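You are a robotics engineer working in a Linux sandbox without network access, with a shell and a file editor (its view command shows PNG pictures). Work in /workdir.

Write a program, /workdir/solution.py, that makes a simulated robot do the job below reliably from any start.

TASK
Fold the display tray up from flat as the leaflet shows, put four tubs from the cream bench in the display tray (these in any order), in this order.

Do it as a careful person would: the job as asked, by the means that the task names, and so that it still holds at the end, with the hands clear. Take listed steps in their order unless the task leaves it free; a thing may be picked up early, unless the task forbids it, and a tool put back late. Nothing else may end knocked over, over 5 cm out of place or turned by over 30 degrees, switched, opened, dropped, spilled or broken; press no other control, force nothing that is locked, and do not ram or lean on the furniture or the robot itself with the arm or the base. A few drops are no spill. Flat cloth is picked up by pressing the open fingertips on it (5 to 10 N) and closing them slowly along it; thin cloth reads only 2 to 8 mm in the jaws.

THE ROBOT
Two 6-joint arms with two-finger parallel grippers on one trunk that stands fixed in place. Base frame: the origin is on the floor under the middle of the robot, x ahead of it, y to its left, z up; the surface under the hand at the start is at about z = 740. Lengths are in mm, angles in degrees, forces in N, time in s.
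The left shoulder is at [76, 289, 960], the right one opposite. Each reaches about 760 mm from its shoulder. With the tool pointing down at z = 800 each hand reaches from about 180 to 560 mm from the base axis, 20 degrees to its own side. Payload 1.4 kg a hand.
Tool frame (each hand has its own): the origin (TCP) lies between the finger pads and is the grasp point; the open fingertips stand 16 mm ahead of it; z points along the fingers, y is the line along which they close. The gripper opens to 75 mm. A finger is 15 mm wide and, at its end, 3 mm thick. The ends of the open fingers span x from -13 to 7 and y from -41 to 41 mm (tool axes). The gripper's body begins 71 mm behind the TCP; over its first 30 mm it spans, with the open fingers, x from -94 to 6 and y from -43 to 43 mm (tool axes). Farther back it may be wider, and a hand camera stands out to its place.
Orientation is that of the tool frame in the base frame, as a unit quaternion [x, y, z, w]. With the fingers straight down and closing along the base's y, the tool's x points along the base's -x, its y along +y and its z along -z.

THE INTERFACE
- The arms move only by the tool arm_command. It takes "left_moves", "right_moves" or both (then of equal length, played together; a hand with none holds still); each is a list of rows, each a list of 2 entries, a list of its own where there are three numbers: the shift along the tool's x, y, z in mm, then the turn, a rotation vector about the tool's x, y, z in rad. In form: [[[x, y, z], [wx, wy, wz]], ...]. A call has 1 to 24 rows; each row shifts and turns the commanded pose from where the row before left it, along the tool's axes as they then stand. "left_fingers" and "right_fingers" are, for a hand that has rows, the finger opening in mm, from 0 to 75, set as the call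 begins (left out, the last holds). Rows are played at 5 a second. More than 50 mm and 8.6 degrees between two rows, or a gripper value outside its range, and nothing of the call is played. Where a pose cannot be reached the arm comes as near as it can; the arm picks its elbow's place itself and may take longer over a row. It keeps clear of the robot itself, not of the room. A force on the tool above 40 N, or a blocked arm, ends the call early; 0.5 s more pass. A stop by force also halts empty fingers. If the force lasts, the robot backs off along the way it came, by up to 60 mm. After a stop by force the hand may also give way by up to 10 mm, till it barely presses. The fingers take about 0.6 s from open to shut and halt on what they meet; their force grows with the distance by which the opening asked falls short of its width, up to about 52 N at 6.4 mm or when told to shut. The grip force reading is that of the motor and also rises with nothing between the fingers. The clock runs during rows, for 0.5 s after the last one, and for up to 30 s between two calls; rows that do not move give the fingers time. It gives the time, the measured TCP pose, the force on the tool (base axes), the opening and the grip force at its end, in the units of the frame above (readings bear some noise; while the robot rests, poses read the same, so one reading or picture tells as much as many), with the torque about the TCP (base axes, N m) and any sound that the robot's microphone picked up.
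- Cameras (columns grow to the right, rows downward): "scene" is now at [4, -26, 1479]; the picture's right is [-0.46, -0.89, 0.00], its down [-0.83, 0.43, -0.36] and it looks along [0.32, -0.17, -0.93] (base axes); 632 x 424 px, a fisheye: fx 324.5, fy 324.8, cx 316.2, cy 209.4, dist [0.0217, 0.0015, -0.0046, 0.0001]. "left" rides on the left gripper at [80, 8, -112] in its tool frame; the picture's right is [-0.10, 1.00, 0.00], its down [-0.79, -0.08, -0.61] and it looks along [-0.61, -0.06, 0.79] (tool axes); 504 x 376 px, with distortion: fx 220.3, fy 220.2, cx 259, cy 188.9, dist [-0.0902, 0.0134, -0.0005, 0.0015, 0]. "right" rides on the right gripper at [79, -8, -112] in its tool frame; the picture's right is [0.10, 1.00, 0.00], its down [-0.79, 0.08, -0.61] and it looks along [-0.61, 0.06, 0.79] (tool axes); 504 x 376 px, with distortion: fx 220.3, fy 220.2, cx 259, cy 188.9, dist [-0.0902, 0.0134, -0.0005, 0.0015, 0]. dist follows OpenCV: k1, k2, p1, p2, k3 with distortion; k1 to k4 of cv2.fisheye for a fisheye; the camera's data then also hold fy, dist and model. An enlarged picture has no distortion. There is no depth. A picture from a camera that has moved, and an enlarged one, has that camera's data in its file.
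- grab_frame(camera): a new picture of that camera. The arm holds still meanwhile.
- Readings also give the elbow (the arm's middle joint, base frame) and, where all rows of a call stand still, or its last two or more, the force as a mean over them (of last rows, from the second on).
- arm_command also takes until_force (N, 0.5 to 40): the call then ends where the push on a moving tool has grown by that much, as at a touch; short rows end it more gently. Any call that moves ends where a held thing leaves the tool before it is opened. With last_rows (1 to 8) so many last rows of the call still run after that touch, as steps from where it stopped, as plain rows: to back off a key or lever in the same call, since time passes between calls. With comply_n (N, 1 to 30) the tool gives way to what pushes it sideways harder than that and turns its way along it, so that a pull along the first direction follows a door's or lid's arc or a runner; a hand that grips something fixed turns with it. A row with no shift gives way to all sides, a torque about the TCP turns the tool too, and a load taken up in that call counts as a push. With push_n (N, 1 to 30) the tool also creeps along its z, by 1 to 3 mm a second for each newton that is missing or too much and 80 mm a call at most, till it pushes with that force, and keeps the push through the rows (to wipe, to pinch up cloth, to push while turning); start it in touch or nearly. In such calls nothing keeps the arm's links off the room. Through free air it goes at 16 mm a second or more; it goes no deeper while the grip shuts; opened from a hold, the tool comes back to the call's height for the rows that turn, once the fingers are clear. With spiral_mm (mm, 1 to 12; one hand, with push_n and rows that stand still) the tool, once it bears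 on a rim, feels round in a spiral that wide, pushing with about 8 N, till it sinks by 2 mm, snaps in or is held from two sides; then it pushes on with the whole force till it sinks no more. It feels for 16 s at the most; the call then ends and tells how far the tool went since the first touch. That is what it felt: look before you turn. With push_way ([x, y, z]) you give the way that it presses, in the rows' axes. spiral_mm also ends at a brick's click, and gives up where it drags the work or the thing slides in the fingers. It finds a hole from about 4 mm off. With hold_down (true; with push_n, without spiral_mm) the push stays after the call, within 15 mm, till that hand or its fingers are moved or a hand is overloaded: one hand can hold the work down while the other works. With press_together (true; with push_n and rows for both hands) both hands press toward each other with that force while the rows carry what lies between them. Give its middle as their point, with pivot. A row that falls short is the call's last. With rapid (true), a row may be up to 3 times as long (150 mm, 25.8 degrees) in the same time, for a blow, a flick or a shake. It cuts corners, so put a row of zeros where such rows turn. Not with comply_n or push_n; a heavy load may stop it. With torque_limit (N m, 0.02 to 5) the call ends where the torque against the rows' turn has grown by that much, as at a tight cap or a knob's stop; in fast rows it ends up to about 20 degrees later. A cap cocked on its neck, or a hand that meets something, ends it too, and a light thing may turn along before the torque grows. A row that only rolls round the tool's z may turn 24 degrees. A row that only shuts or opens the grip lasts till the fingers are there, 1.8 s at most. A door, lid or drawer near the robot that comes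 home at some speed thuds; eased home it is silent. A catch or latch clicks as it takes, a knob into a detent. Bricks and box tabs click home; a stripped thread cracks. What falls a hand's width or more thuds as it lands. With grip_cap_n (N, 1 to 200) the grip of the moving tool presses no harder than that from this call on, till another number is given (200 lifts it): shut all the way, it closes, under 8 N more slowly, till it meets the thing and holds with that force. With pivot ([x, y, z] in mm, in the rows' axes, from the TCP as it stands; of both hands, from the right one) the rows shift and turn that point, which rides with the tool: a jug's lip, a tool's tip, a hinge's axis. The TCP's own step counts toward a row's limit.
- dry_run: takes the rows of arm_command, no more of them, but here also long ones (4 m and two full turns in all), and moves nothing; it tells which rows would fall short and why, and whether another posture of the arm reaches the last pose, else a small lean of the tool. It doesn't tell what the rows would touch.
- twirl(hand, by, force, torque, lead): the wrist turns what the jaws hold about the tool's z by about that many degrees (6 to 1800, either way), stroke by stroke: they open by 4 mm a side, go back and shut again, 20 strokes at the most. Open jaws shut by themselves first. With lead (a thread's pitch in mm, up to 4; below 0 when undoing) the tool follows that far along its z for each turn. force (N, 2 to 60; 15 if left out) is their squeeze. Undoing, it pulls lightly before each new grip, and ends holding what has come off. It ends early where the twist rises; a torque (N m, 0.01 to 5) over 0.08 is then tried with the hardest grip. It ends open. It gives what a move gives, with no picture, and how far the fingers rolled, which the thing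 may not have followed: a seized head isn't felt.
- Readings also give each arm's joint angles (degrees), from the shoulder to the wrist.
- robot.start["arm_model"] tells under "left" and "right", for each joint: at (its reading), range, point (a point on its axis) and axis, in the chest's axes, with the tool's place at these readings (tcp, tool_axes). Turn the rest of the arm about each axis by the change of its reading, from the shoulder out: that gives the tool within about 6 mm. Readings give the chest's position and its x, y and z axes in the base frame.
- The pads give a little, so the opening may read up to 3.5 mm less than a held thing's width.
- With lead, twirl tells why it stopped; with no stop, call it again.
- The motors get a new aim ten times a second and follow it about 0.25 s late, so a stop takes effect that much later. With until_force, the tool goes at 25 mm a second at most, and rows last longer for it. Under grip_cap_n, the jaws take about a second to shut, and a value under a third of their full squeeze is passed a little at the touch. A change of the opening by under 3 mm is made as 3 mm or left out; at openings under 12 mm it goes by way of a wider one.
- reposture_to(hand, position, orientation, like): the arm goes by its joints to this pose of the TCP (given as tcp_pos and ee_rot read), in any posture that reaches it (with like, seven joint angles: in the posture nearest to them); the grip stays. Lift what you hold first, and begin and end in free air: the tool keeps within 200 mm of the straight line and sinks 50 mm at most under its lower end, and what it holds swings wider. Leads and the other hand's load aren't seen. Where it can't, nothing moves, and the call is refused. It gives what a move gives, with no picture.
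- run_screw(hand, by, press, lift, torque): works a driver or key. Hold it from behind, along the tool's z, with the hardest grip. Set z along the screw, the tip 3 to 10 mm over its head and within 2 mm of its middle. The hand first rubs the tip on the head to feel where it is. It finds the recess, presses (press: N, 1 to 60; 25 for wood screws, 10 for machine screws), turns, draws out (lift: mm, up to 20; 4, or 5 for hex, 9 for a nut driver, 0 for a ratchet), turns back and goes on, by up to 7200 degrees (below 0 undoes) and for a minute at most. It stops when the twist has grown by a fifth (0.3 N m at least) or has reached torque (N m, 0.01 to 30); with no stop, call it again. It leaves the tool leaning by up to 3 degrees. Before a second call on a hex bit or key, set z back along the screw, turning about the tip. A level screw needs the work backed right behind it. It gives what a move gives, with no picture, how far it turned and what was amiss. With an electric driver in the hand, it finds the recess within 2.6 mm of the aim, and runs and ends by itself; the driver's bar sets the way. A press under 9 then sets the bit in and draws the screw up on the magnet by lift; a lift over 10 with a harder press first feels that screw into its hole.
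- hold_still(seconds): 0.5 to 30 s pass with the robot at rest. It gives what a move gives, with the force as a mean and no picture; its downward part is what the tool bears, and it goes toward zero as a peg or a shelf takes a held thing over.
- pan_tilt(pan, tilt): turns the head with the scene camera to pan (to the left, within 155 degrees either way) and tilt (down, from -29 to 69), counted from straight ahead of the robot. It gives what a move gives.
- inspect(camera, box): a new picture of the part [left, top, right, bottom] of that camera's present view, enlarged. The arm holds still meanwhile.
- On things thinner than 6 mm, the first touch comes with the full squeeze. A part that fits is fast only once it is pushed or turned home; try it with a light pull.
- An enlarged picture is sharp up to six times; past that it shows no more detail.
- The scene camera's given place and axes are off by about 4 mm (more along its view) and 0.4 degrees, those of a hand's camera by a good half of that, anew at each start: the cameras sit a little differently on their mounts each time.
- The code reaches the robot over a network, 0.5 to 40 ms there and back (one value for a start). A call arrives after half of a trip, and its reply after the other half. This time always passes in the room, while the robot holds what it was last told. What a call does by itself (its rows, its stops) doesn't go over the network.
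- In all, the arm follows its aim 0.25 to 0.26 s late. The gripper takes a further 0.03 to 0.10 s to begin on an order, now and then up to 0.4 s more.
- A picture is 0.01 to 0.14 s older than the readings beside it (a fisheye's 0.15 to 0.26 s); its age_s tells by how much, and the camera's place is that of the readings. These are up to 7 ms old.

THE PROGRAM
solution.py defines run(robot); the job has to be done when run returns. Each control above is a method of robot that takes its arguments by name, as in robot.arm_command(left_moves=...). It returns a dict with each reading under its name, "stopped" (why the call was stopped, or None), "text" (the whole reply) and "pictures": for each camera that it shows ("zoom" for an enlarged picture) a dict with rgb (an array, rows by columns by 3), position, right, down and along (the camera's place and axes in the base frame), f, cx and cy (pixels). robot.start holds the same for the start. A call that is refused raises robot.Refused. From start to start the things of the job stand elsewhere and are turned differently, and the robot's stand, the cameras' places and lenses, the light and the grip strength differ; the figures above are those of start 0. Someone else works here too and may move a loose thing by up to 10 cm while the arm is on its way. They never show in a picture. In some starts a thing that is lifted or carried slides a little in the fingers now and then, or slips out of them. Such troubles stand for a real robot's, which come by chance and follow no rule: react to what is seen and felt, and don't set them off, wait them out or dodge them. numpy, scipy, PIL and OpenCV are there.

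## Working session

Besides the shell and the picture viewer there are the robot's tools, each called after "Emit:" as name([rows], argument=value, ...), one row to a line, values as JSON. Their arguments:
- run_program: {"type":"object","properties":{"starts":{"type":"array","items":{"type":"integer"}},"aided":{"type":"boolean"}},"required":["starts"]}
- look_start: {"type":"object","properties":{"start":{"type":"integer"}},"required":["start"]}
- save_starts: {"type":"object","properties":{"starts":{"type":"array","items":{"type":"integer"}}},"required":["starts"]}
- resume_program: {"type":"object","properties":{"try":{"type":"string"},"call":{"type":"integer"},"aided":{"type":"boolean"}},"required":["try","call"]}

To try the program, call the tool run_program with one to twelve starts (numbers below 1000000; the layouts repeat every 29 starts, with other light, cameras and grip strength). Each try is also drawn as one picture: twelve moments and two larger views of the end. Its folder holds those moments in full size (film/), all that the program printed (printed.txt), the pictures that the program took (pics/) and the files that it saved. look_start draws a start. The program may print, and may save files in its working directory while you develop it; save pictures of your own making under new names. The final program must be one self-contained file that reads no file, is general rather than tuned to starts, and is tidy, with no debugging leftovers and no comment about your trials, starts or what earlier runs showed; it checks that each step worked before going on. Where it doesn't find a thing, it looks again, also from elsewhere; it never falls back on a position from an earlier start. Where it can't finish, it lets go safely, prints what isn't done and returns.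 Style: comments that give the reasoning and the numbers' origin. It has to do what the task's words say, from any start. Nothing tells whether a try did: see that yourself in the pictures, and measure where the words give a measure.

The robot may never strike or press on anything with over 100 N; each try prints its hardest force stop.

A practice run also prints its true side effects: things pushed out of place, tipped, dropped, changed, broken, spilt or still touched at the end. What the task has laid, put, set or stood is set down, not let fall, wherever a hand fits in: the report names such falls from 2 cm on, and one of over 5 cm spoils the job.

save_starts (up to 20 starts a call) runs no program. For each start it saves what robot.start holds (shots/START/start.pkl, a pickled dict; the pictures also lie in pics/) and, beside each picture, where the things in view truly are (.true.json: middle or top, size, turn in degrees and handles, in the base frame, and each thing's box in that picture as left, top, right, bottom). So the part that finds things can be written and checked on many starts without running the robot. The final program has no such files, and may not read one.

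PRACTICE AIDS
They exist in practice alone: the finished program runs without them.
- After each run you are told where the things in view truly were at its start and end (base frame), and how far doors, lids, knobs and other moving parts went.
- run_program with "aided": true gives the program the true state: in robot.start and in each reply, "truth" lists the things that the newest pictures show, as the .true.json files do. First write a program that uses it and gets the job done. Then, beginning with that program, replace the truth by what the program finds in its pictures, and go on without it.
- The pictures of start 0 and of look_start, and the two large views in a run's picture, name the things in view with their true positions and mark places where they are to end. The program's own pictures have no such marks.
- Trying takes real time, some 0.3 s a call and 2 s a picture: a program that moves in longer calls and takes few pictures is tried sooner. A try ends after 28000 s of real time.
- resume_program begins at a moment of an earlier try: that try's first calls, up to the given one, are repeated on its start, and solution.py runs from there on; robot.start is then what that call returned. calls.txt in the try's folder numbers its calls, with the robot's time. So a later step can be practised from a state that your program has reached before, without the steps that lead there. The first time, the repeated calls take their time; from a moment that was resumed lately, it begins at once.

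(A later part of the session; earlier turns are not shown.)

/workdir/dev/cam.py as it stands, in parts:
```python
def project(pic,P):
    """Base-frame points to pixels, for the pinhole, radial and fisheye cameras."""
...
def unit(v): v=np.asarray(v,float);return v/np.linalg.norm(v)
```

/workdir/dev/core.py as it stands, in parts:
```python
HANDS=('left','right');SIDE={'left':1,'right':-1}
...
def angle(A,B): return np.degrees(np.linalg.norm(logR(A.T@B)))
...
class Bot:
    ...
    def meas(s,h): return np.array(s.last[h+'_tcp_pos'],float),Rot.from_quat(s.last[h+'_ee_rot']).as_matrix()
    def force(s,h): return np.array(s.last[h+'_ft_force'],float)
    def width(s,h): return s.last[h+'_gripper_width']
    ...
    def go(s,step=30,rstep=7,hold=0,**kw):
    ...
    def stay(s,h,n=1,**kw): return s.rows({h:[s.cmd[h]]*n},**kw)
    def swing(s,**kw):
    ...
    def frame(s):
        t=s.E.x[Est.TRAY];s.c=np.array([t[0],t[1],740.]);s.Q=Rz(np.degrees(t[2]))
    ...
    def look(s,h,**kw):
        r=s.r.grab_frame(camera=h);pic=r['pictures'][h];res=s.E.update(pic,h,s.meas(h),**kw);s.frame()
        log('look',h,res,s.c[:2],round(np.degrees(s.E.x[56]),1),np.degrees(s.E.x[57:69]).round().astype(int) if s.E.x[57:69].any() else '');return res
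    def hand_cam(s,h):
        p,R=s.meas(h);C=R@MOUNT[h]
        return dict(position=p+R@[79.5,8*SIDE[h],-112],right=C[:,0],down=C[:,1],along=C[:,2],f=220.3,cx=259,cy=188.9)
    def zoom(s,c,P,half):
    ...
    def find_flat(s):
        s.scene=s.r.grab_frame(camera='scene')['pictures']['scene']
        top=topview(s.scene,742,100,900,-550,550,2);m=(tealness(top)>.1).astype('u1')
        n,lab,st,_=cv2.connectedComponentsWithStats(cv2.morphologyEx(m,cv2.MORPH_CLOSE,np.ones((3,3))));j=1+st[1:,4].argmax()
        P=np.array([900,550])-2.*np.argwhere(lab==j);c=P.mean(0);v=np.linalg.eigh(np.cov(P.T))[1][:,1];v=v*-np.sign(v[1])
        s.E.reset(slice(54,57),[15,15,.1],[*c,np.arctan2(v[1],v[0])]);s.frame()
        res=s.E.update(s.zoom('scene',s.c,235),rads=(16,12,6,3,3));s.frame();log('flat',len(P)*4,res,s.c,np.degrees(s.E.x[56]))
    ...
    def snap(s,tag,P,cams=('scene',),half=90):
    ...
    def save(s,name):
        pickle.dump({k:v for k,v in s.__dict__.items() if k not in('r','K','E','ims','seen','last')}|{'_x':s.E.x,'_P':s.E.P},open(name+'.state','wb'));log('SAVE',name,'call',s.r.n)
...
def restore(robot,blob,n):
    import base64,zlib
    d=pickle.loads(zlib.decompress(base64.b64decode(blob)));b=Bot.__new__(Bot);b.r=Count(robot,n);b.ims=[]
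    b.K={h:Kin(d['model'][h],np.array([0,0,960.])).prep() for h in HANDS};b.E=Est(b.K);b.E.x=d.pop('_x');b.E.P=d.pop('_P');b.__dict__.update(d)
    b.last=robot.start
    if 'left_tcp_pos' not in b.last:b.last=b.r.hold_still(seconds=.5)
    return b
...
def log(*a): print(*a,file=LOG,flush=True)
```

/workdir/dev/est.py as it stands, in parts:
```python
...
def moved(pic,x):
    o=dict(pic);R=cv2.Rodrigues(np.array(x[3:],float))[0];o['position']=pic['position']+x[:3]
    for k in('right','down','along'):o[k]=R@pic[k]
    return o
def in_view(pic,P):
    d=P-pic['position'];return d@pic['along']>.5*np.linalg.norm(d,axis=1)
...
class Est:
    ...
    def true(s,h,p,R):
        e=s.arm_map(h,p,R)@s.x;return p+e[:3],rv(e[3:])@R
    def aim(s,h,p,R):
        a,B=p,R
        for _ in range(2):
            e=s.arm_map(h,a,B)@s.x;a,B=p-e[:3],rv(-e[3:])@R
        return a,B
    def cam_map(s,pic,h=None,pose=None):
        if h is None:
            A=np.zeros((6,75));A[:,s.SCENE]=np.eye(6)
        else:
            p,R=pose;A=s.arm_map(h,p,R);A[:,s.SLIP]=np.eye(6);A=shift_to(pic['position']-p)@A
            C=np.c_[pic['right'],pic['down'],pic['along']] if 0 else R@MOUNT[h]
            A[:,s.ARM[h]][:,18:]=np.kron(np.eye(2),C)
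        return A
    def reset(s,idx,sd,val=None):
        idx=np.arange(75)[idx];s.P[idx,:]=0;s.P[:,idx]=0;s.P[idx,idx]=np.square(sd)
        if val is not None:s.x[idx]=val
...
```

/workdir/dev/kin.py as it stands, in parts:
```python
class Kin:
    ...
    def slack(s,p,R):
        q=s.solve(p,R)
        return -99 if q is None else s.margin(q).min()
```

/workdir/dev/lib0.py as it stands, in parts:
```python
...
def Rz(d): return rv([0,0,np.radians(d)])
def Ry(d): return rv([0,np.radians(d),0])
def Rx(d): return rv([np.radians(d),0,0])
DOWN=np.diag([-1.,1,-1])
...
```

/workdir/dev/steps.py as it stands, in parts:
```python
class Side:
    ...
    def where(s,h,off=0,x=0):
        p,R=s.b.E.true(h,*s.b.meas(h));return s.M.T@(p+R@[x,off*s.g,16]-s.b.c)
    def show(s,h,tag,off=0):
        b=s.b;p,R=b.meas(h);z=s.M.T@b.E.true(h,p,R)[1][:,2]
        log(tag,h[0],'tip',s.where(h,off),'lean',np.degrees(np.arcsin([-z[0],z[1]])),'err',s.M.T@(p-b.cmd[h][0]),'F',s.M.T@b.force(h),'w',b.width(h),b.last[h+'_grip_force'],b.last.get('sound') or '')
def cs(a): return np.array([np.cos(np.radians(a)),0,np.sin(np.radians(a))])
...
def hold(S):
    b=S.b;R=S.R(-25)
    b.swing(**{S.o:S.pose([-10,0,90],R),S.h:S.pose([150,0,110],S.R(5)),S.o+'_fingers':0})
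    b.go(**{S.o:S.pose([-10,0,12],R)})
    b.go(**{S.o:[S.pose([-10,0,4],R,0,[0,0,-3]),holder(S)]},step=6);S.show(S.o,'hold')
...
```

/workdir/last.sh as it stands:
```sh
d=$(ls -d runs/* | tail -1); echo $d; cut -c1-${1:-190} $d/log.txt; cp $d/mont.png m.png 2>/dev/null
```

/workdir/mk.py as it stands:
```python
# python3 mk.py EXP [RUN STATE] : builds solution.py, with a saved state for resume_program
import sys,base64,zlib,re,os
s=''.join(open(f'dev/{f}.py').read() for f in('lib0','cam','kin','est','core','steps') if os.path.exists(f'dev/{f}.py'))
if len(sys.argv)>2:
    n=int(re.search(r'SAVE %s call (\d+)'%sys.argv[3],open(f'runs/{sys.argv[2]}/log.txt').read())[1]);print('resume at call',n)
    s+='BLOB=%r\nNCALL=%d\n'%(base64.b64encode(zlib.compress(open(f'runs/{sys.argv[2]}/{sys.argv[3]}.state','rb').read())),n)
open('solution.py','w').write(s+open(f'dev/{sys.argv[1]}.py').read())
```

View /workdir/m.png

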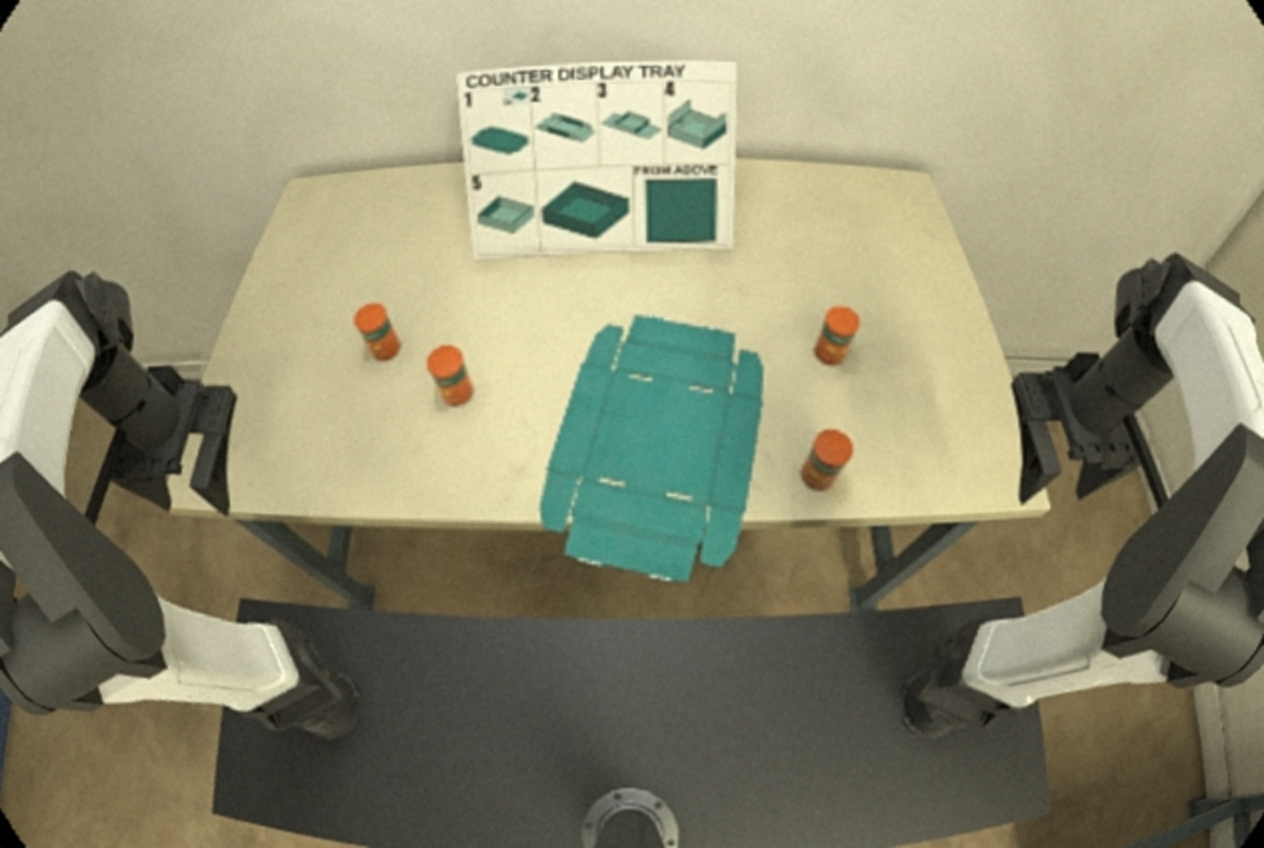

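```bash
cd /workdir && ls shots/3/pics; python3 - <<'E'
import json,glob,collections
c=collections.Counter()
for i in range(29):
    names=set()
    for f in glob.glob(f'shots/{i}/pics/*.true.json'):
        d=json.load(open(f))
        if isinstance(d,dict): d=d.get('things',d)
        for t in d: names.add(t['name'])
    for n in names:
        if 'display tray ' not in n: c[n]+=1
print(c)
d=json.load(open(glob.glob('shots/3/pics/*scene*.true.json')[0]))
for t in d:
    if 'display tray ' not in t['name']: print(t)
import cv2,numpy as np
ims=[cv2.resize(cv2.imread(glob.glob(f'shots/{i}/pics/*scene.png')[0])[0:300,60:560],(300,180),interpolation=cv2.INTER_AREA) for i in range(29)]
for i,im in enumerate(ims): cv2.putText(im,str(i),(4,18),0,.6,(0,0,255),2)
ims.append(ims[0]*0)
cv2.imwrite('m.png',np.vstack([np.hstack(ims[i:i+5]) for i in range(0,30,5)]))
E
```

```text
000_left.json
000_left.png
000_left.true.json
000_right.json
000_right.png
000_right.true.json
000_scene.json
000_scene.png
000_scene.true.json
Counter({'display tray': 29, 'tub': 29})Traceback (most recent call last):
  File "<stdin>", line 14, in <module>
TypeError: string indices must be integers, not 'str'
```

View /workdir/m.png

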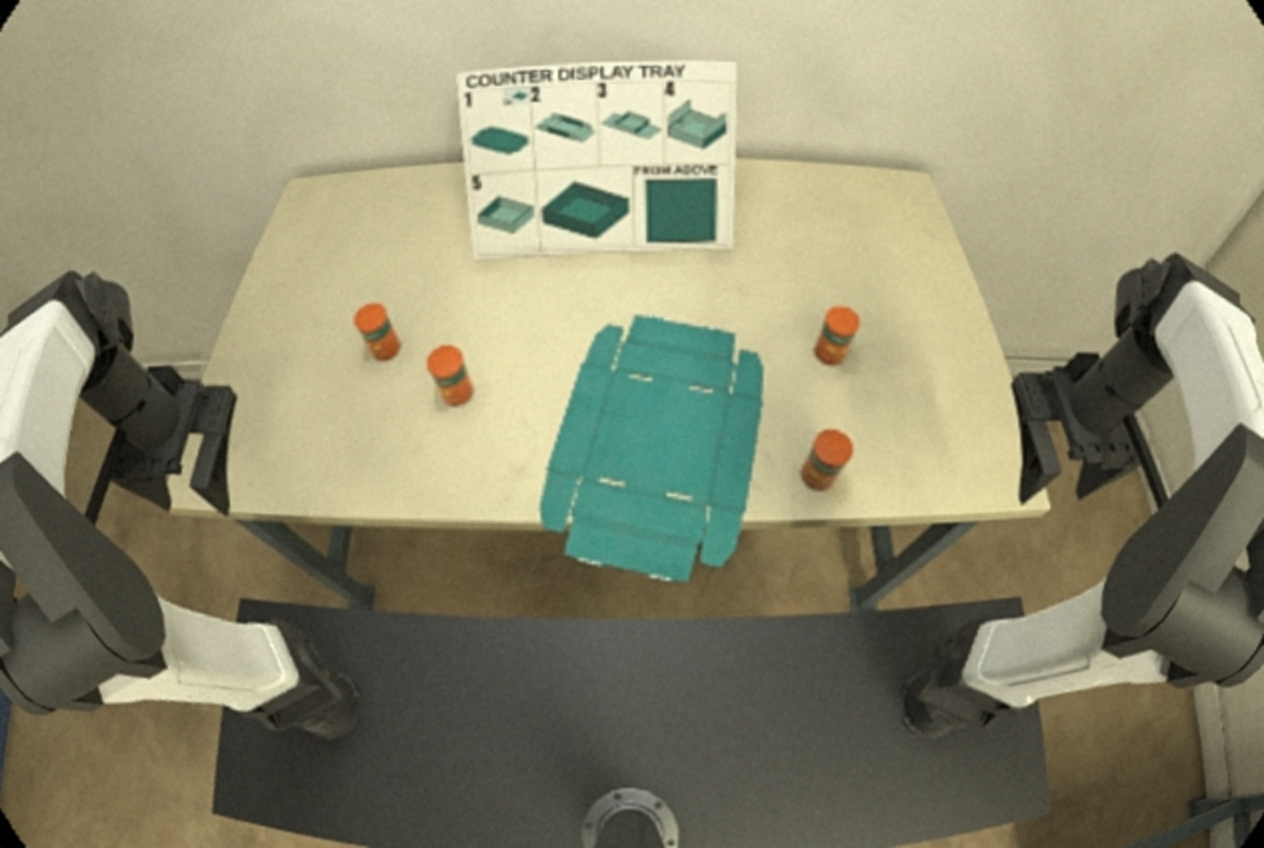

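```bash
cd /workdir && python3 - <<'E'
import json,glob,collections
d=json.load(open(glob.glob('shots/3/pics/*scene*.true.json')[0]))
print(d.keys())
for t in d['things']:
    if 'display tray ' not in t['name']: print(t)
import cv2,numpy as np
ims=[cv2.resize(cv2.imread(glob.glob(f'shots/{i}/pics/*scene.png')[0])[0:300,60:560],(300,180),interpolation=cv2.INTER_AREA) for i in range(29)]
for i,im in enumerate(ims): cv2.putText(im,str(i),(4,18),0,.6,(0,0,255),2)
ims.append(ims[0]*0)
cv2.imwrite('m.png',np.vstack([np.hstack(ims[i:i+5]) for i in range(0,30,5)]))
E
```

```text
dict_keys(['time_s', 'things'])
{'name': 'display tray', 'centre': [435.0, -38.0, 741.0], 'size': [176.0, 163.0, 3.0], 'yaw': 167.0, 'tilt': 0, 'foot_top_z': [740.0, 743.0], 'box': [348, 176, 430, 258]}
{'name': 'tub', 'centre': [502.0, 242.0, 780.0], 'size': [49.0, 49.0, 80.0], 'yaw': -120.0, 'tilt': 0, 'foot_top_z': [740.0, 820.0], 'box': [289, 141, 309, 172]}
{'name': 'tub', 'centre': [570.0, -294.0, 780.0], 'size': [49.0, 49.0, 80.0], 'yaw': -97.0, 'tilt': 0, 'foot_top_z': [740.0, 820.0]}
{'name': 'tub', 'centre': [582.0, 367.0, 780.0], 'size': [49.0, 49.0, 80.0], 'yaw': -109.0, 'tilt': 0, 'foot_top_z': [740.0, 820.0], 'box': [260, 110, 280, 140]}
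{'name': 'tub', 'centre': [374.0, -246.0, 780.0], 'size': [49.0, 49.0, 80.0], 'yaw': -115.0, 'tilt': 0, 'foot_top_z': [740.0, 820.0], 'box': [452, 239, 482, 269]}
```

View /workdir/m.png

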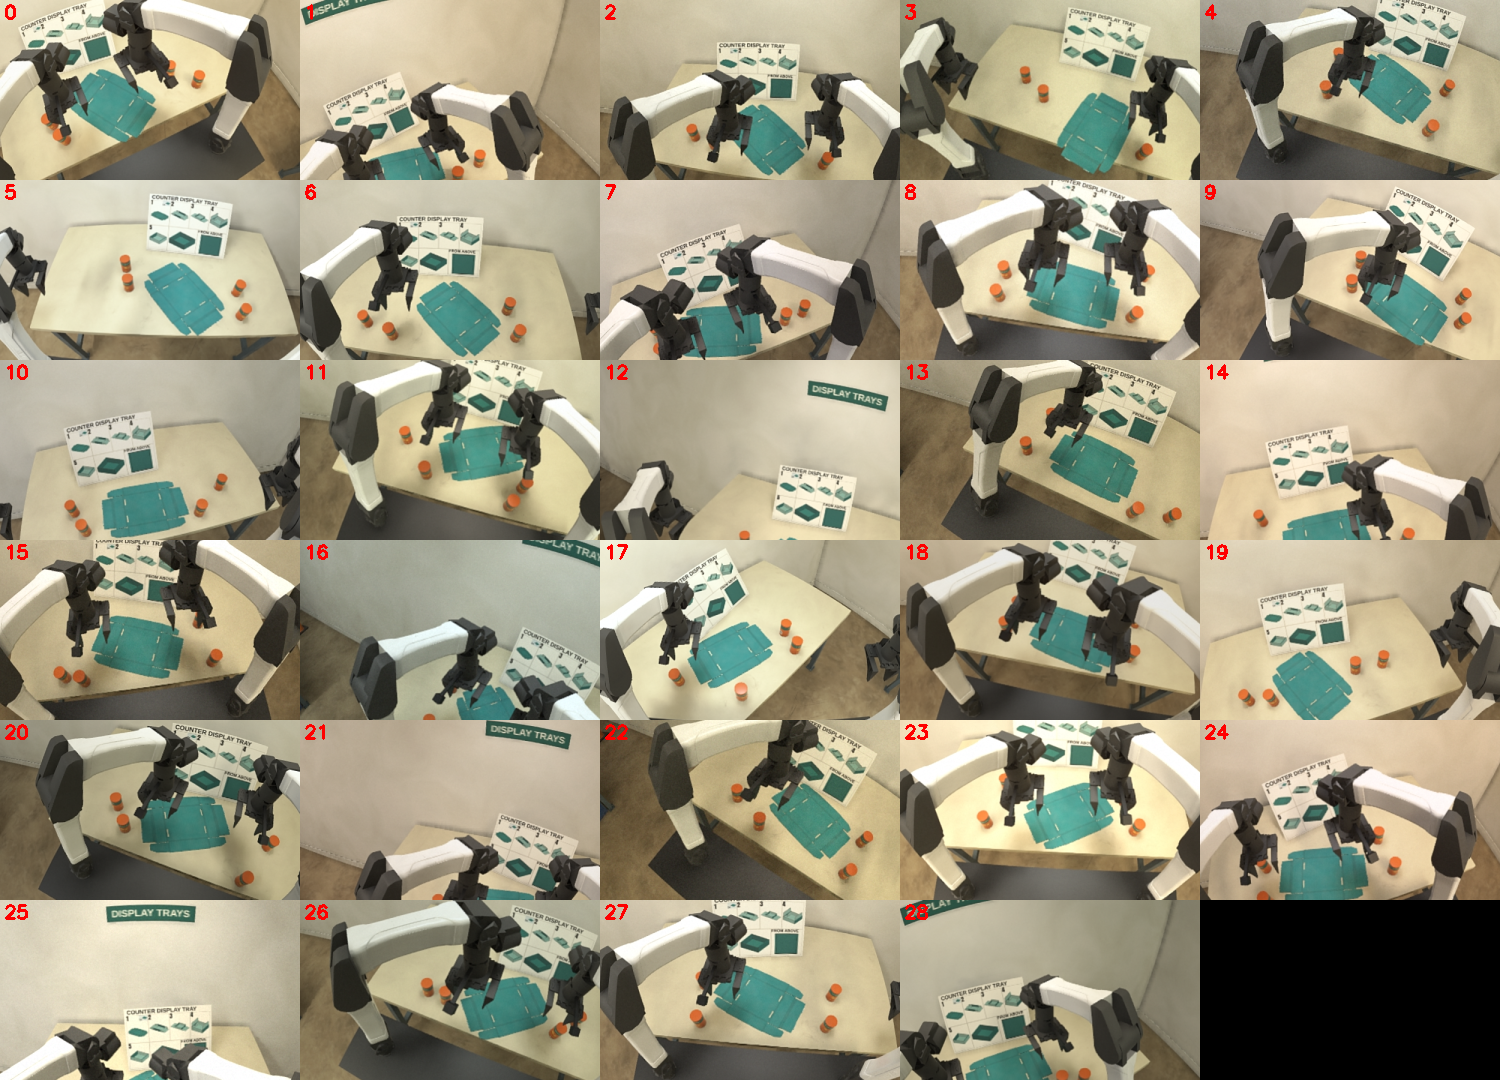

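```bash
cd /workdir && python3 - <<'E'
import json,glob,numpy as np
for i in range(29):
    T={}
    for f in glob.glob(f'shots/{i}/pics/*.true.json'):
        for t in json.load(open(f))['things']:
            if t['name']=='tub':T[tuple(t['centre'][:2])]=1
    P=np.array(list(T));D=np.linalg.norm(P[:,None]-P[None],axis=2)+np.eye(len(P))*999
    print(i,len(P),int(D.min()),int(max(min(np.hypot(p[0]-60,p[1]-300*s) for s in(1,-1)) for p in P)),end=' | ')
E
cat > dev/tubs.py <<'E'
TUB_R,TUB_H,BENCH=24.5,80.,740.
def orange(rgb):
    f=cv2.GaussianBlur(rgb.astype('f4'),(0,0),.6)
    return np.clip(((f[...,0]-f[...,1])/(f.sum(-1)+30)-.09)/.1,0,1)
def tub_score(pic,mask,C,margin):
    "how well an upright tub at each of the places C explains the orange in the picture"
    d=C-pic['position'][:2];az=np.arctan2(d[:,1],d[:,0])[:,None]
    def ring(r,z,angles):
        a=az+np.radians(angles);P=np.stack([C[:,:1]+r*np.cos(a),C[:,1:]+r*np.sin(a),0*a+BENCH+z],-1);uv=project(pic,P)
        m=map_coordinates(mask,[uv[...,1],uv[...,0]],order=1,cval=.3)
        return np.where(in_view(pic,P.reshape(-1,3)).reshape(m.shape),m,.3).mean(1)
    far=np.arange(-90,91,15);near=np.arange(120,241,15)
    lid=ring(TUB_R-margin,TUB_H,far)-ring(TUB_R+margin,TUB_H,far)
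    foot=ring(TUB_R-margin,14,near)-ring(TUB_R+margin,0,near)
    return .55*lid+.25*foot+.2*np.minimum(ring(TUB_R/2,TUB_H,np.arange(0,360,45)),ring(TUB_R-margin,TUB_H,near))
def grid(c,half,step):
    a=np.arange(-half,half+1e-6,step);return np.stack(np.meshgrid(a,a),-1).reshape(-1,2)+c
def find_tubs(pic,centre,half):
    mask=orange(pic['rgb']);C=grid(centre,half,4);uv=project(pic,np.c_[C,0*C[:,0]+BENCH+TUB_H])
    C=C[map_coordinates(mask,[uv[:,1],uv[:,0]],order=1)>.2];out=[]
    if not len(C):return out
    sc=tub_score(pic,mask,C,4.5)
    while sc.max()>.55:
        c=C[sc.argmax()];G=grid(c,5,.5);f=tub_score(pic,mask,G,2.5);w=np.maximum(f-f.max()+.03,0)
        out.append((w@G/w.sum(),sc.max()));sc[np.linalg.norm(C-c,axis=1)<42]=0
    return out
def scene_now(b):
    b.scene=b.r.grab_frame(camera='scene')['pictures']['scene'];return moved(b.scene,b.E.cam_map(b.scene)@b.E.x)
def hand_now(b,h):
    pic=b.r.grab_frame(camera=h)['pictures'][h];b.E.reset(Est.SLIP,[1e-3]*6,0);return moved(pic,b.E.cam_map(pic,h,b.meas(h))@b.E.x)
def tub_grip(b,h,c,others,also=None):
    "the most upright hand that reaches the tub at c with the fingers clear of its neighbours"
    k=b.K[h];d=c-k.b;az0=np.degrees(np.arctan2(d[1],d[0]));best=None
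    for lean in range(0,51,5):
        for daz in range(-90,91,10):
            R=Rz(az0+daz)@Ry(-lean)@DOWN
            if min(k.slack(*b.E.aim(h,np.r_[c,BENCH+z],R)) for z in(66,135))<3 or k.slack(np.r_[c+unit(d)*15,BENCH+135],R)<0:continue
            gap=min([np.linalg.norm(c+g*42*R[:2,1]+x*R[:2,0]-o)-TUB_R for o in others for g in(1,-1) for x in(6,-25)]+[25])
            cost=lean+.15*abs(daz)+3*(25-gap)
            if best is None or cost<best[0]:best=(cost,R)
    return best
def pick(b,h,c,others):
    R=tub_grip(b,h,c,others)[1];b.swing(**{h:(np.r_[c,BENCH+135],R),h+'_fingers':75});b.stay(h)
    found=find_tubs(hand_now(b,h),c,130);log('tub',c,found)
    c=min((f[0] for f in found),key=lambda f:np.linalg.norm(f-c))
    b.go(**{h:[(np.r_[c,BENCH+110],R),(np.r_[c,BENCH+66],R)]},step=15)
    p=b.E.true(h,*b.meas(h))[0];b.stay(h,3,**{h+'_fingers':0},grip_cap_n=20);q,Q=b.E.true(h,*b.meas(h))
    log('pick',h,p-np.r_[c,BENCH],q-np.r_[c,BENCH],b.width(h),b.last[h+'_grip_force'])
    b.go(**{h:(np.r_[c,BENCH+165],R)},step=25);return Q,q[2]-BENCH
def put(b,h,c,held,z=0):
    Q,high=held;k=b.K[h];d=c-k.b;R=Rz(np.degrees(np.arctan2(d[1],d[0])-np.arctan2(-Q[0,1],Q[1,1])*0-np.arctan2(-Q[0,1],Q[1,1])))@Q
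    b.go(**{h:(np.r_[c,BENCH+165],R)},step=40)
    b.go(**{h:[(np.r_[c,BENCH+z+high+12],R)]},step=25);b.go(**{h:(np.r_[c,BENCH+z+high],R,[0,0,-4],(0,0,0))},step=6)
    log('put',h,b.E.true(h,*b.meas(h))[0]-np.r_[c,BENCH+z+high],b.width(h),b.force(h))
    b.stay(h,2,**{h+'_fingers':66});b.go(**{h:(np.r_[c,BENCH+135],R)},step=20)
def drag(b,h,c1,turn,press=16):
    "presses on the middle of the base with the open fingers and slides it to c1, turning it by turn degrees"
    c0=b.c[:2].copy();d=(c0+c1)/2-b.K[h].b;az=np.degrees(np.arctan2(d[1],d[0]))
    def at(u,z,F=None):
        R=Rz(az+turn*(u-.5))@DOWN;return (np.r_[c0+(c1-c0)*u,BENCH+z]-R@[0,0,16],R)+(() if F is None else (F,))
    b.swing(**{h:at(0,90),h+'_fingers':75});b.go(**{h:at(0,12)});b.go(**{h:at(0,4,[0,0,-press])},step=6);b.show(h,'press')
    n=int(max(abs(turn)/6,np.linalg.norm(c1-c0)/12,2))
    b.go(**{h:[at(u,4,[0,0,-press]) for u in np.linspace(0,1,n+1)[1:]]});b.show(h,'dragged');log(angle(b.meas(h)[1],b.cmd[h][1]))
    p,R=b.E.true(h,*b.meas(h));b.go(**{h:(p,R)},step=10);b.go(**{h:(p+[0,0,15],R)},step=10);b.go(**{h:(p+[0,0,110],R)})
    b.E.reset(slice(54,57),[12,12,.1],[*(p+R@[0,0,16])[:2],b.E.x[56]+np.radians(turn)]);b.frame()
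E
sed -i "s/'core','steps'/'core','steps','tubs'/" mk.py
cat > dev/e11.py <<'E'
def run(robot):
    b=restore(robot,BLOB,NCALL)
    b.swing(**b.park);T=find_tubs(scene_now(b),np.array([450,0]),600);log(T);T=[t[0] for t in T]
    spots={'right':[np.array([400,-440.]),np.array([500,-440.])],'left':[np.array([400,430.]),np.array([500,440.])]}
    for i in np.argsort([t[0] for t in T]):
        h='left' if T[i][1]>0 else 'right';held=pick(b,h,T[i],[t for j,t in enumerate(T) if j!=i]);T[i]=spots[h].pop(0);put(b,h,T[i],held)
    b.swing(**b.park);b.save('cleared');log(find_tubs(scene_now(b),np.array([450,0]),600))
    turn=(-np.degrees(b.E.x[56])+90)%180-90
    drag(b,'right',np.array([440,0.]),turn-70);b.look('right');b.snap('drag',b.c,('scene',),230)
    drag(b,'right',np.array([440,0.]),(-np.degrees(b.E.x[56])+90)%180-90);b.look('right');b.snap('drag',b.c,('scene',),230)
    b.save('poseA')
E
python3 mk.py e11 019_start3 cal
```

```text
0 4 99 408 | 1 4 127 483 | 2 4 106 487 | 3 4 148 526 | 4 4 193 522 | 5 4 116 609 | 6 4 134 461 | 7 4 100 483 | 8 4 112 437 | 9 4 123 510 | 10 4 115 465 | 11 4 99 390 | 12 4 98 536 | 13 4 175 517 | 14 4 195 519 | 15 4 89 408 | 16 4 130 445 | 17 4 109 582 | 18 4 124 545 | 19 4 121 458 | 20 4 114 395 | 21 4 96 412 | 22 4 171 481 | 23 4 148 514 | 24 4 166 437 | 25 4 134 487 | 26 4 86 447 | 27 4 155 406 | 28 4 92 395 | resume at call 32
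```

Emit:
resume_program(try="019_start3", call=32, aided=true)

```text
start 3: the program ran to its end; ended at 130 s after 66 calls; force stops 0; side effects: none; picture: runs/023_start3/film.png
truly, at the start (base frame, mm): display tray middle [435.0, -38.0, 741.0], turned 167.0 degrees; tub middle [502.0, 242.0, 780.0], turned -120.0 degrees; display tray inside top [434.0, -42.0, 743.0], turned 167.0 degrees; tub middle [570.0, -294.0, 780.0], turned -97.0 degrees; tub middle [582.0, 367.0, 780.0], turned -109.0 degrees; tub middle [374.0, -246.0, 780.0], turned -115.0 degrees; display tray back wall middle [411.0, -141.0, 741.0], turned to 0.0 degrees (shut 90.0, open 0.0); display tray right back ear middle [293.0, -112.0, 741.0], turned to -0.0 degrees (shut 90.0, open 0.0); display tray right outer wall middle [325.0, -12.0, 741.0], turned to 0.0 degrees (shut 90.0, open 0.0); display tray right wall top middle [299.0, -6.0, 741.0], turned to 0.0 degrees (shut 90.0, open 0.0); display tray left back ear middle [529.0, -168.0, 741.0], turned to 0.0 degrees (shut 90.0, open 0.0); display tray right inner wall middle [273.0, 0.0, 741.0], turned to 0.0 degrees (shut 90.0, open 0.0); display tray left outer wall middle [544.0, -64.0, 741.0], turned to 0.0 degrees (shut 90.0, open 0.0); display tray left wall top middle [571.0, -70.0, 741.0], turned to 0.0 degrees (shut 90.0, open 0.0); display tray front wall middle [459.0, 65.0, 741.0], turned to 0.0 degrees (shut 90.0, open 0.0); display tray left inner wall middle [597.0, -77.0, 741.0], turned to 0.0 degrees (shut 90.0, open 0.0)
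truly, at the end (base frame, mm): display tray middle [431.0, -25.0, 741.0], turned 166.0 degrees; tub middle [403.0, -435.0, 780.0], turned -147.0 degrees; display tray inside top [430.0, -29.0, 743.0], turned 166.0 degrees; tub middle [391.0, 434.0, 780.0], turned -81.0 degrees; tub middle [496.0, -434.0, 780.0], turned -115.0 degrees; tub middle [484.0, 441.0, 780.0], turned -99.0 degrees; display tray front wall middle [457.0, 77.0, 742.0], turned to 0.2 degrees (shut 90.0, open 0.0); display tray left outer wall middle [541.0, -52.0, 742.0], turned to 0.1 degrees (shut 90.0, open 0.0); display tray back wall middle [406.0, -128.0, 742.0], turned to 0.0 degrees (shut 90.0, open 0.0); display tray right outer wall middle [322.0, 2.0, 742.0], turned to 0.3 degrees (shut 90.0, open 0.0); display tray left wall top middle [567.0, -59.0, 742.0], turned to 0.0 degrees (shut 90.0, open 0.0); display tray right wall top middle [296.0, 8.0, 742.0], turned to -0.0 degrees (shut 90.0, open 0.0); display tray left front ear middle [574.0, 47.0, 742.0], turned to 0.1 degrees (shut 90.0, open 0.0); display tray right front ear middle [339.0, 105.0, 742.0], turned to 0.1 degrees (shut 90.0, open 0.0); display tray left back ear middle [524.0, -156.0, 742.0], turned to 0.1 degrees (shut 90.0, open 0.0); display tray left inner wall middle [593.0, -65.0, 742.0], turned to -0.0 degrees (shut 90.0, open 0.0)
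truly, parts that move: display tray back wall turns from 90 (shut) to 0 (open) degrees: 0 at the start, 0 to 0 on the way, 0 at the end; display tray right back ear turns from 90 (shut) to 0 (open) degrees: -0 at the start, -0 to -0 on the way, 0 at the end; display tray right outer wall turns from 90 (shut) to 0 (open) degrees: 0 at the start, 0 to 0.4 on the way, 0.3 at the end; display tray right wall top turns from 90 (shut) to 0 (open) degrees: 0 at the start, 0 to 0 on the way, -0 at the end; display tray left back ear turns from 90 (shut) to 0 (open) degrees: 0 at the start, 0 to 0.1 on the way, 0.1 at the end; display tray right inner wall turns from 90 (shut) to 0 (open) degrees: 0 at the start, 0 to 0 on the way, -0 at the end; display tray left outer wall turns from 90 (shut) to 0 (open) degrees: 0 at the start, 0 to 0.1 on the way, 0.1 at the end; display tray left wall top turns from 90 (shut) to 0 (open) degrees: 0 at the start, 0 to 0 on the way, 0 at the end
```

```bash
cd /workdir && sh last.sh 260
```

```text
runs/023_start3
[(array([587.1, 364.3]), np.float32(0.969385)), (array([506.7, 239.9]), np.float32(0.962685)), (array([ 570. , -294.7]), np.float32(0.96107763)), (array([ 373.8, -246.2]), np.float32(0.8521136))]
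tub [ 373.8 -246.2] [(array([ 372.8, -251.2]), np.float32(0.8887057))]
pick right [-3.3 -0.2 69.5] [-0.6 -0.3 66.8] 46.6 17.2
put right [-0.4 -0.8  1.1] 46.6 [ 0.7 -0.2  5.4]
tub [506.7 239.9] [(array([590.7, 367.4]), np.float32(0.99769986)), (array([507.8, 240.8]), np.float32(0.87225425))]
pick left [-2.1  1.3 69.6] [-0.2  1.8 67.5] 46.2 16.1
SLACK left -5.39670924259865 [ 0.1  1.1  0.4  1.6  1.5 -0.2]
!! None ['left hand out of reach, approached as far as the arm can: row 4 (row 4: joint 4 at its end (1 is at the shoulder); short by 10.0 mm and 0.0 degrees)']
put left [-5.2  2.2  4.8] 45.3 [-0.1 -0.1  1.4]
tub [ 570.  -294.7] [(array([ 574.1, -300.6]), np.float32(0.9682332))]
pick right [-3.3 -0.6 68.1] [-1.7 -0.9 65.7] 46.2 18.2
put right [-4.1 -1.2 -0.9] 46.2 [-0.2 -0.9  1.4]
tub [587.1 364.3] [(array([591.3, 367.2]), np.float32(0.9906592))]
pick left [-7.4  1.7 72.5] [-5.2  2.1 71. ] 46.4 17.7
put left [-10.2  -0.9   3.6] 46.4 [-0.4  0.4  1.8]
SAVE cleared call 79
[(array([397.9, 431.5]), np.float32(0.97399473)), (array([ 402., -434.]), np.float32(0.9458366)), (array([490.7, 438.3]), np.float32(0.94214857)), (array([ 494.6, -434. ]), np.float32(0.9357274))]
press r tip [-3.  -2.5  4.7] err [ 1.6 -2.5 15.3] F [-1.9  3.1 23.5] w 74.8  
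dragged r tip [-27.   -6.4  10.3] err [-19.8 -40.1  22.3] F [ -3.5 -10.4  18.4] w 74.1  
11.158996208237518
SLACK right -99 None
!! None ['right hand out of reach, approached as far as the arm can: row 3 (row 3: joint 4 at its end (1 is at the shoulder); short by 13.0 mm and 0.0 degrees)']
look right (11, 160) [408.9 -54.9] -76.9 
SNAP drag ([435.0, -35.0, 741.0], 166.0, 0) {}
press r tip [ 2.4 -8.4  3.6] err [-2.9 -5.9 12.5] F [ 1.5  0.5 14. ] w 74.8  
dragged r tip [-28.8  35.2   4.9] err [18.9 -2.1 17.1] F [ 4.8 -0.7 16.4] w 74.6  
4.836095247770007
SLACK right -99 None
!! None ['right hand out of reach, approached as far as the arm can: row 4 (row 4: joint 4 at its end (1 is at the shoulder); short by 11.0 mm and 0.0 degrees)']
look right (11, 158) [434.4 -24.8] -2.0 
SNAP drag ([431.0, -25.0, 741.0], 166.0, 0) {}
SAVE poseA call 98
```

```bash
cd /workdir && python3 - <<'E'
s=open('dev/tubs.py').read()
s=s[:s.index('def tub_grip')]
s+='''def heading(v): return np.degrees(np.arctan2(v[1],v[0]))
def tub_plan(b,h,c,c1,others):
    "the most upright grip that reaches the tub at c and its new place c1, with the fingers clear of the neighbours"
    k=b.K[h];plans=[]
    def ways(c,lean,high):
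        out=[];d=c-k.b
        for daz in range(-60,61,10):
            R=Rz(heading(d)+daz)@Ry(-lean)@DOWN
            if min(k.slack(*b.E.aim(h,np.r_[c+unit(d)*e,BENCH+z],R)) for e,z in((10,66),(10,high),(-10,66)))<2:continue
            gap=min([np.linalg.norm(c+g*42*R[:2,1]+x*R[:2,0]-o)-TUB_R for o in others for g in(1,-1) for x in(6,-25)]+[25])
            out.append((.1*abs(daz)+3*(25-gap),R))
        return min(out,key=lambda t:t[0],default=None)
    for lean in range(0,51,5):
        A,B=ways(c,lean,165),ways(c1,lean,165)
        if A and B:
            plans.append((lean+A[0]+B[0],A[1],B[1]))
            if A[0]+B[0]<5:break
    return min(plans,key=lambda t:t[0],default=None)
def move_tub(b,h,c,c1,others,floor=0):
    _,R,R1=tub_plan(b,h,c,c1,others);b.swing(**{h:(np.r_[c,BENCH+135],R),h+'_fingers':75});b.stay(h)
    found=find_tubs(hand_now(b,h),c,130);log('tub',c,found)
    c=min((f[0] for f in found),key=lambda f:np.linalg.norm(f-c))
    b.go(**{h:[(np.r_[c,BENCH+110],R),(np.r_[c,BENCH+66],R)]},step=15)
    b.stay(h,3,**{h+'_fingers':0},grip_cap_n=20);q,Q=b.E.true(h,*b.meas(h));off=q-np.r_[c,BENCH];off-=R[:,1]*(off@R[:,1])
    log('pick',h,off,b.width(h),b.last[h+'_grip_force'])
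    P=np.r_[c1,BENCH+floor]+R1@R.T@off
    b.go(**{h:[(np.r_[c,BENCH+110],R),(np.r_[c,BENCH+165],R)]},step=25);b.swing(**{h:(np.r_[P[:2],BENCH+165],R1)})
    b.go(**{h:(P+[0,0,12],R1)},step=25);b.go(**{h:(P,R1,[0,0,-4],(0,0,0))},step=6)
    log('put',h,b.E.true(h,*b.meas(h))[0]-P,b.width(h),b.force(h))
    b.stay(h,2,**{h+'_fingers':66},grip_cap_n=200);b.go(**{h:(np.r_[P[:2],BENCH+135],R1)},step=20)
def drag(b,c1,turn,press=7,mu=.5):
    "presses on the base with both hands and slides it to c1, turning it by turn degrees"
    c0=b.c[:2].copy()
    def spot(h,u): return np.r_[c0+(c1-c0)*u,BENCH]+Rz(turn*(u-.5))@[0,70*SIDE[h],0]
    def at(h,u,z,F=None):
        R=Rx(-10*SIDE[h])@Ry(-max(0,(max(c0[0],c1[0])-400)/6))@DOWN
        return (spot(h,u)+[0,0,z]-R@[0,0,16],R)+(() if F is None else (F,))
    b.swing(**{h:at(h,0,70) for h in HANDS},left_fingers=0,right_fingers=0)
    b.go(**{h:at(h,0,12) for h in HANDS});b.go(**{h:at(h,0,4.5,[0,0,-press]) for h in HANDS},step=6)
    for h in HANDS:b.show(h,'press')
    n=int(max(abs(turn)/6,np.linalg.norm(c1-c0)/10,3))
    b.go(**{h:[at(h,u,4.5,press*(mu*unit(spot(h,u+.01)-spot(h,u))-[0,0,1])) for u in np.linspace(0,1,n+1)] for h in HANDS},step=50)
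    P={h:b.T(*b.where(h)) for h in HANDS}
    for h in HANDS:log('dragged',h,P[h]-spot(h,1),b.force(h))
    b.go(**{h:[at(h,1,4.5,[0,0,-press/2]),at(h,1,15)] for h in HANDS},step=8);b.go(**{h:at(h,1,90) for h in HANDS})
    b.E.reset(slice(54,57),[10,10,.1],[*(P['left']+P['right'])[:2]/2,b.E.x[56]+np.radians(heading(P['left']-P['right'])-90+turn/2)]);b.frame();log('guess',b.c,np.degrees(b.E.x[56]))
'''
open('dev/tubs.py','w').write(s)
E
cat > dev/e11.py <<'E'
def run(robot):
    b=restore(robot,BLOB,NCALL)
    for c1,turn in(([440,0.],-45),([450,0.],45),([450,0.],None)):
        drag(b,np.array(c1),turn or (-np.degrees(b.E.x[56])+90)%180-90);b.look('right');b.look('left');b.snap('drag',b.c,('scene',),230)
    b.save('poseA')
E
python3 mk.py e11 023_start3 cleared; grep -n . runs/023_start3/calls.txt | sed -n '76,83p' | cut -c1-150
```

```text
resume at call 79
76:76 102.4 s arm_command
77:77 103.5 s arm_command
78:78 104.9 s arm_command
79:79 107.0 s arm_command
80:80 107.0 s grab_frame
81:81 110.7 s arm_command
82:82 111.8 s arm_command
83:83 113.1 s arm_command
```

Emit:
resume_program(try="023_start3", call=79, aided=true)

```text
start 3: the program ran to its end; ended at 132 s after 27 calls; force stops 0; side effects: none; picture: runs/024_start3/film.png
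truly, at the start (base frame, mm): display tray middle [435.0, -38.0, 741.0], turned 167.0 degrees; tub middle [502.0, 242.0, 780.0], turned -120.0 degrees; display tray inside top [434.0, -42.0, 743.0], turned 167.0 degrees; tub middle [570.0, -294.0, 780.0], turned -97.0 degrees; tub middle [582.0, 367.0, 780.0], turned -109.0 degrees; tub middle [374.0, -246.0, 780.0], turned -115.0 degrees; display tray back wall middle [411.0, -141.0, 741.0], turned to 0.0 degrees (shut 90.0, open 0.0); display tray right back ear middle [293.0, -112.0, 741.0], turned to -0.0 degrees (shut 90.0, open 0.0); display tray right outer wall middle [325.0, -12.0, 741.0], turned to 0.0 degrees (shut 90.0, open 0.0); display tray right wall top middle [299.0, -6.0, 741.0], turned to 0.0 degrees (shut 90.0, open 0.0); display tray left back ear middle [529.0, -168.0, 741.0], turned to 0.0 degrees (shut 90.0, open 0.0); display tray right inner wall middle [273.0, 0.0, 741.0], turned to 0.0 degrees (shut 90.0, open 0.0); display tray left outer wall middle [544.0, -64.0, 741.0], turned to 0.0 degrees (shut 90.0, open 0.0); display tray left wall top middle [571.0, -70.0, 741.0], turned to 0.0 degrees (shut 90.0, open 0.0); display tray front wall middle [459.0, 65.0, 741.0], turned to 0.0 degrees (shut 90.0, open 0.0); display tray left inner wall middle [597.0, -77.0, 741.0], turned to 0.0 degrees (shut 90.0, open 0.0)
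truly, at the end (base frame, mm): display tray middle [448.0, 3.0, 741.0], turned 168.0 degrees; display tray inside top [447.0, -1.0, 743.0], turned 168.0 degrees; tub middle [496.0, -434.0, 780.0], turned -115.0 degrees; display tray back wall middle [426.0, -101.0, 742.0], turned to 0.2 degrees (shut 90.0, open 0.0); display tray front wall middle [469.0, 106.0, 742.0], turned to 0.2 degrees (shut 90.0, open 0.0); display tray right front ear middle [350.0, 130.0, 742.0], turned to 0.2 degrees (shut 90.0, open 0.0); display tray left back ear middle [545.0, -124.0, 742.0], turned to 0.2 degrees (shut 90.0, open 0.0); display tray right outer wall middle [337.0, 26.0, 742.0], turned to 0.6 degrees (shut 90.0, open 0.0); display tray left outer wall middle [558.0, -20.0, 742.0], turned to 0.0 degrees (shut 90.0, open 0.0); display tray right wall top middle [311.0, 32.0, 742.0], turned to -0.0 degrees (shut 90.0, open 0.0); display tray left wall top middle [584.0, -26.0, 742.0], turned to -0.0 degrees (shut 90.0, open 0.0); display tray right back ear middle [307.0, -74.0, 742.0], turned to 0.5 degrees (shut 90.0, open 0.0); display tray left front ear middle [588.0, 80.0, 742.0], turned to 0.0 degrees (shut 90.0, open 0.0); display tray right inner wall middle [284.0, 37.0, 742.0], turned to -0.0 degrees (shut 90.0, open 0.0); display tray left inner wall middle [611.0, -31.0, 742.0], turned to -0.0 degrees (shut 90.0, open 0.0); leaflet middle [862.0, 47.0, 873.0], turned -87.0 degrees
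truly, parts that move: display tray back wall turns from 90 (shut) to 0 (open) degrees: 0 at the start, 0 to 0.2 on the way, 0.2 at the end; display tray right back ear turns from 90 (shut) to 0 (open) degrees: -0 at the start, -0 to 0.5 on the way, 0.5 at the end; display tray right outer wall turns from 90 (shut) to 0 (open) degrees: 0 at the start, 0 to 0.6 on the way, 0.6 at the end; display tray right wall top turns from 90 (shut) to 0 (open) degrees: 0 at the start, 0 to 0 on the way, -0 at the end; display tray left back ear turns from 90 (shut) to 0 (open) degrees: 0 at the start, 0 to 0.2 on the way, 0.2 at the end; display tray right inner wall turns from 90 (shut) to 0 (open) degrees: 0 at the start, 0 to 0 on the way, -0 at the end; display tray left outer wall turns from 90 (shut) to 0 (open) degrees: 0 at the start, 0 to 0.4 on the way, 0 at the end; display tray left wall top turns from 90 (shut) to 0 (open) degrees: 0 at the start, 0 to 0 on the way, -0 at the end
```

```bash
cd /workdir && sh last.sh 260
```

```text
runs/024_start3
press l tip [-48.6  60.4   5.6] err [-3.5 -1.2  7.8] F [ 1.7 -0.1  8.3] w 0.0  
press r tip [ 39.4 -61.5   4.9] err [0.5 0.6 6.9] F [-3.7 -3.2 12.2] w 0.0  
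dragged left [-1.7  9.1  6.3] [-7.5  2.5  4.9]
dragged right [11.3 -3.3  5.6] [ 6.1 -5.4 15.5]
guess [444.8   2.9 740. ] -52.270983295924616
look right (18, 151) [438.7   2. ] -40.2 
look left (17, 136) [438.5   1.5] -40.0 
SNAP drag ([427.0, -1.0, 741.0], 151.0, 0) {}
press l tip [-29.4  66.2   6. ] err [-2.3 -2.5  8.8] F [-3.3 -0.1  7.8] w 0.0  
press r tip [ 20.  -71.2   4.7] err [-1.5  2.6  6.2] F [ 2.   1.5 14.5] w 0.0  
dragged left [5.  2.5 5.7] [7.4 1.5 6.1]
dragged right [-26.   -5.8   5.4] [-10.9  -3.1  11.1]
guess [439.5  -1.7 740. ] -8.229447104859917
look right (115, 131) [445.6  -5.5] -14.8 
look left (124, 152) [444.4  -2.9] -15.2 
SNAP drag ([445.0, 1.0, 741.0], 166.0, 0) {}
press l tip [-16.5  72.4   6. ] err [-2.8 -1.4  8.5] F [ 3.  -0.   7.8] w 0.0  
press r tip [  4.4 -74.9   3.6] err [-2.   1.1  5.5] F [-0.9 -2.1 10. ] w 0.0  
dragged left [0.3 2.1 5.6] [7.2 0.5 8.9]
dragged right [-17.7  -7.3   4. ] [-7.7 -3.9  7.7]
guess [441.3  -2.6 740. ] -7.423836926682536
look right (121, 134) [447.9  -1.2] -12.3 
look left (123, 148) [446.6   0.3] -12.5 
SNAP drag ([448.0, 3.0, 741.0], 168.0, 0) {}
SAVE poseA call 106
```

```bash
cd /workdir && python3 - <<'E'
s=open('dev/tubs.py').read()
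s=s[:s.index('def drag')]
s+='''def drag(b,c1,turn,press=6,mu=.6):
    "presses on two opposite flaps and slides the blank to c1, turning it by turn degrees"
    c0=b.c[:2].copy();Q=b.Q.copy()
    pts=[np.array([x*sx,y*sy,0.]) for x,y in((170,0),(170,30),(168,60),(140,104),(115,108),(65,112),(30,112),(0,112)) for sx in(1,-1) for sy in(1,-1)]
    arm=Q@min(pts,key=lambda p:abs(heading(Rz(turn/2)@Q@p)-90)-np.hypot(*p[:2])/5-10*(min(abs(p[:2]))>100));log('arm',Q.T@arm)
    def spot(h,u): return np.r_[c0+(c1-c0)*u,BENCH]+Rz(turn*u)@arm*SIDE[h]
    def at(h,u,z,F=None):
        far=max(np.linalg.norm(spot(h,v)[:2]-b.K[h].b) for v in(0,1));R=Rx(-5*SIDE[h])@Ry(-max(0,(far-420)/5))@DOWN
        return (spot(h,u)+[0,0,z]-R@[0,0,16],R)+(() if F is None else (F,))
    b.swing(**{h:at(h,0,70) for h in HANDS},left_fingers=0,right_fingers=0)
    b.go(**{h:at(h,0,12) for h in HANDS});b.go(**{h:at(h,0,4.5,[0,0,-press]) for h in HANDS},step=6)
    for h in HANDS:b.show(h,'press')
    n=int(max(abs(turn)/5,np.linalg.norm(c1-c0)/10,3))
    b.go(**{h:[at(h,u,4.5,press*(mu*unit(spot(h,u+.01)-spot(h,u))-[0,0,1])) for u in np.linspace(0,1,n+1)] for h in HANDS},step=50)
    P={h:b.T(*b.where(h)) for h in HANDS}
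    for h in HANDS:log('dragged',h,P[h]-spot(h,1),b.force(h))
    b.go(**{h:[at(h,1,4.5,[0,0,-press/2]),at(h,1,15)] for h in HANDS},step=8);b.go(**{h:at(h,1,90) for h in HANDS})
    log('guess',(P['left']+P['right'])[:2]/2,heading(P['left']-P['right'])-heading(arm),'of',turn,'from',np.degrees(b.E.x[56]))
    b.swing(**b.park);b.find_flat()
'''
open('dev/tubs.py','w').write(s)
E
cat > dev/e11.py <<'E'
def run(robot):
    b=restore(robot,BLOB,NCALL)
    for c1,turn in(([450,0.],-35),([450,0.],-35),([450,0.],40),([450,0.],None),([450,0.],None)):
        drag(b,np.array(c1),turn or (-np.degrees(b.E.x[56])+90)%180-90)
    b.save('poseA')
E
python3 mk.py e11 023_start3 cleared
```

```text
resume at call 79
```

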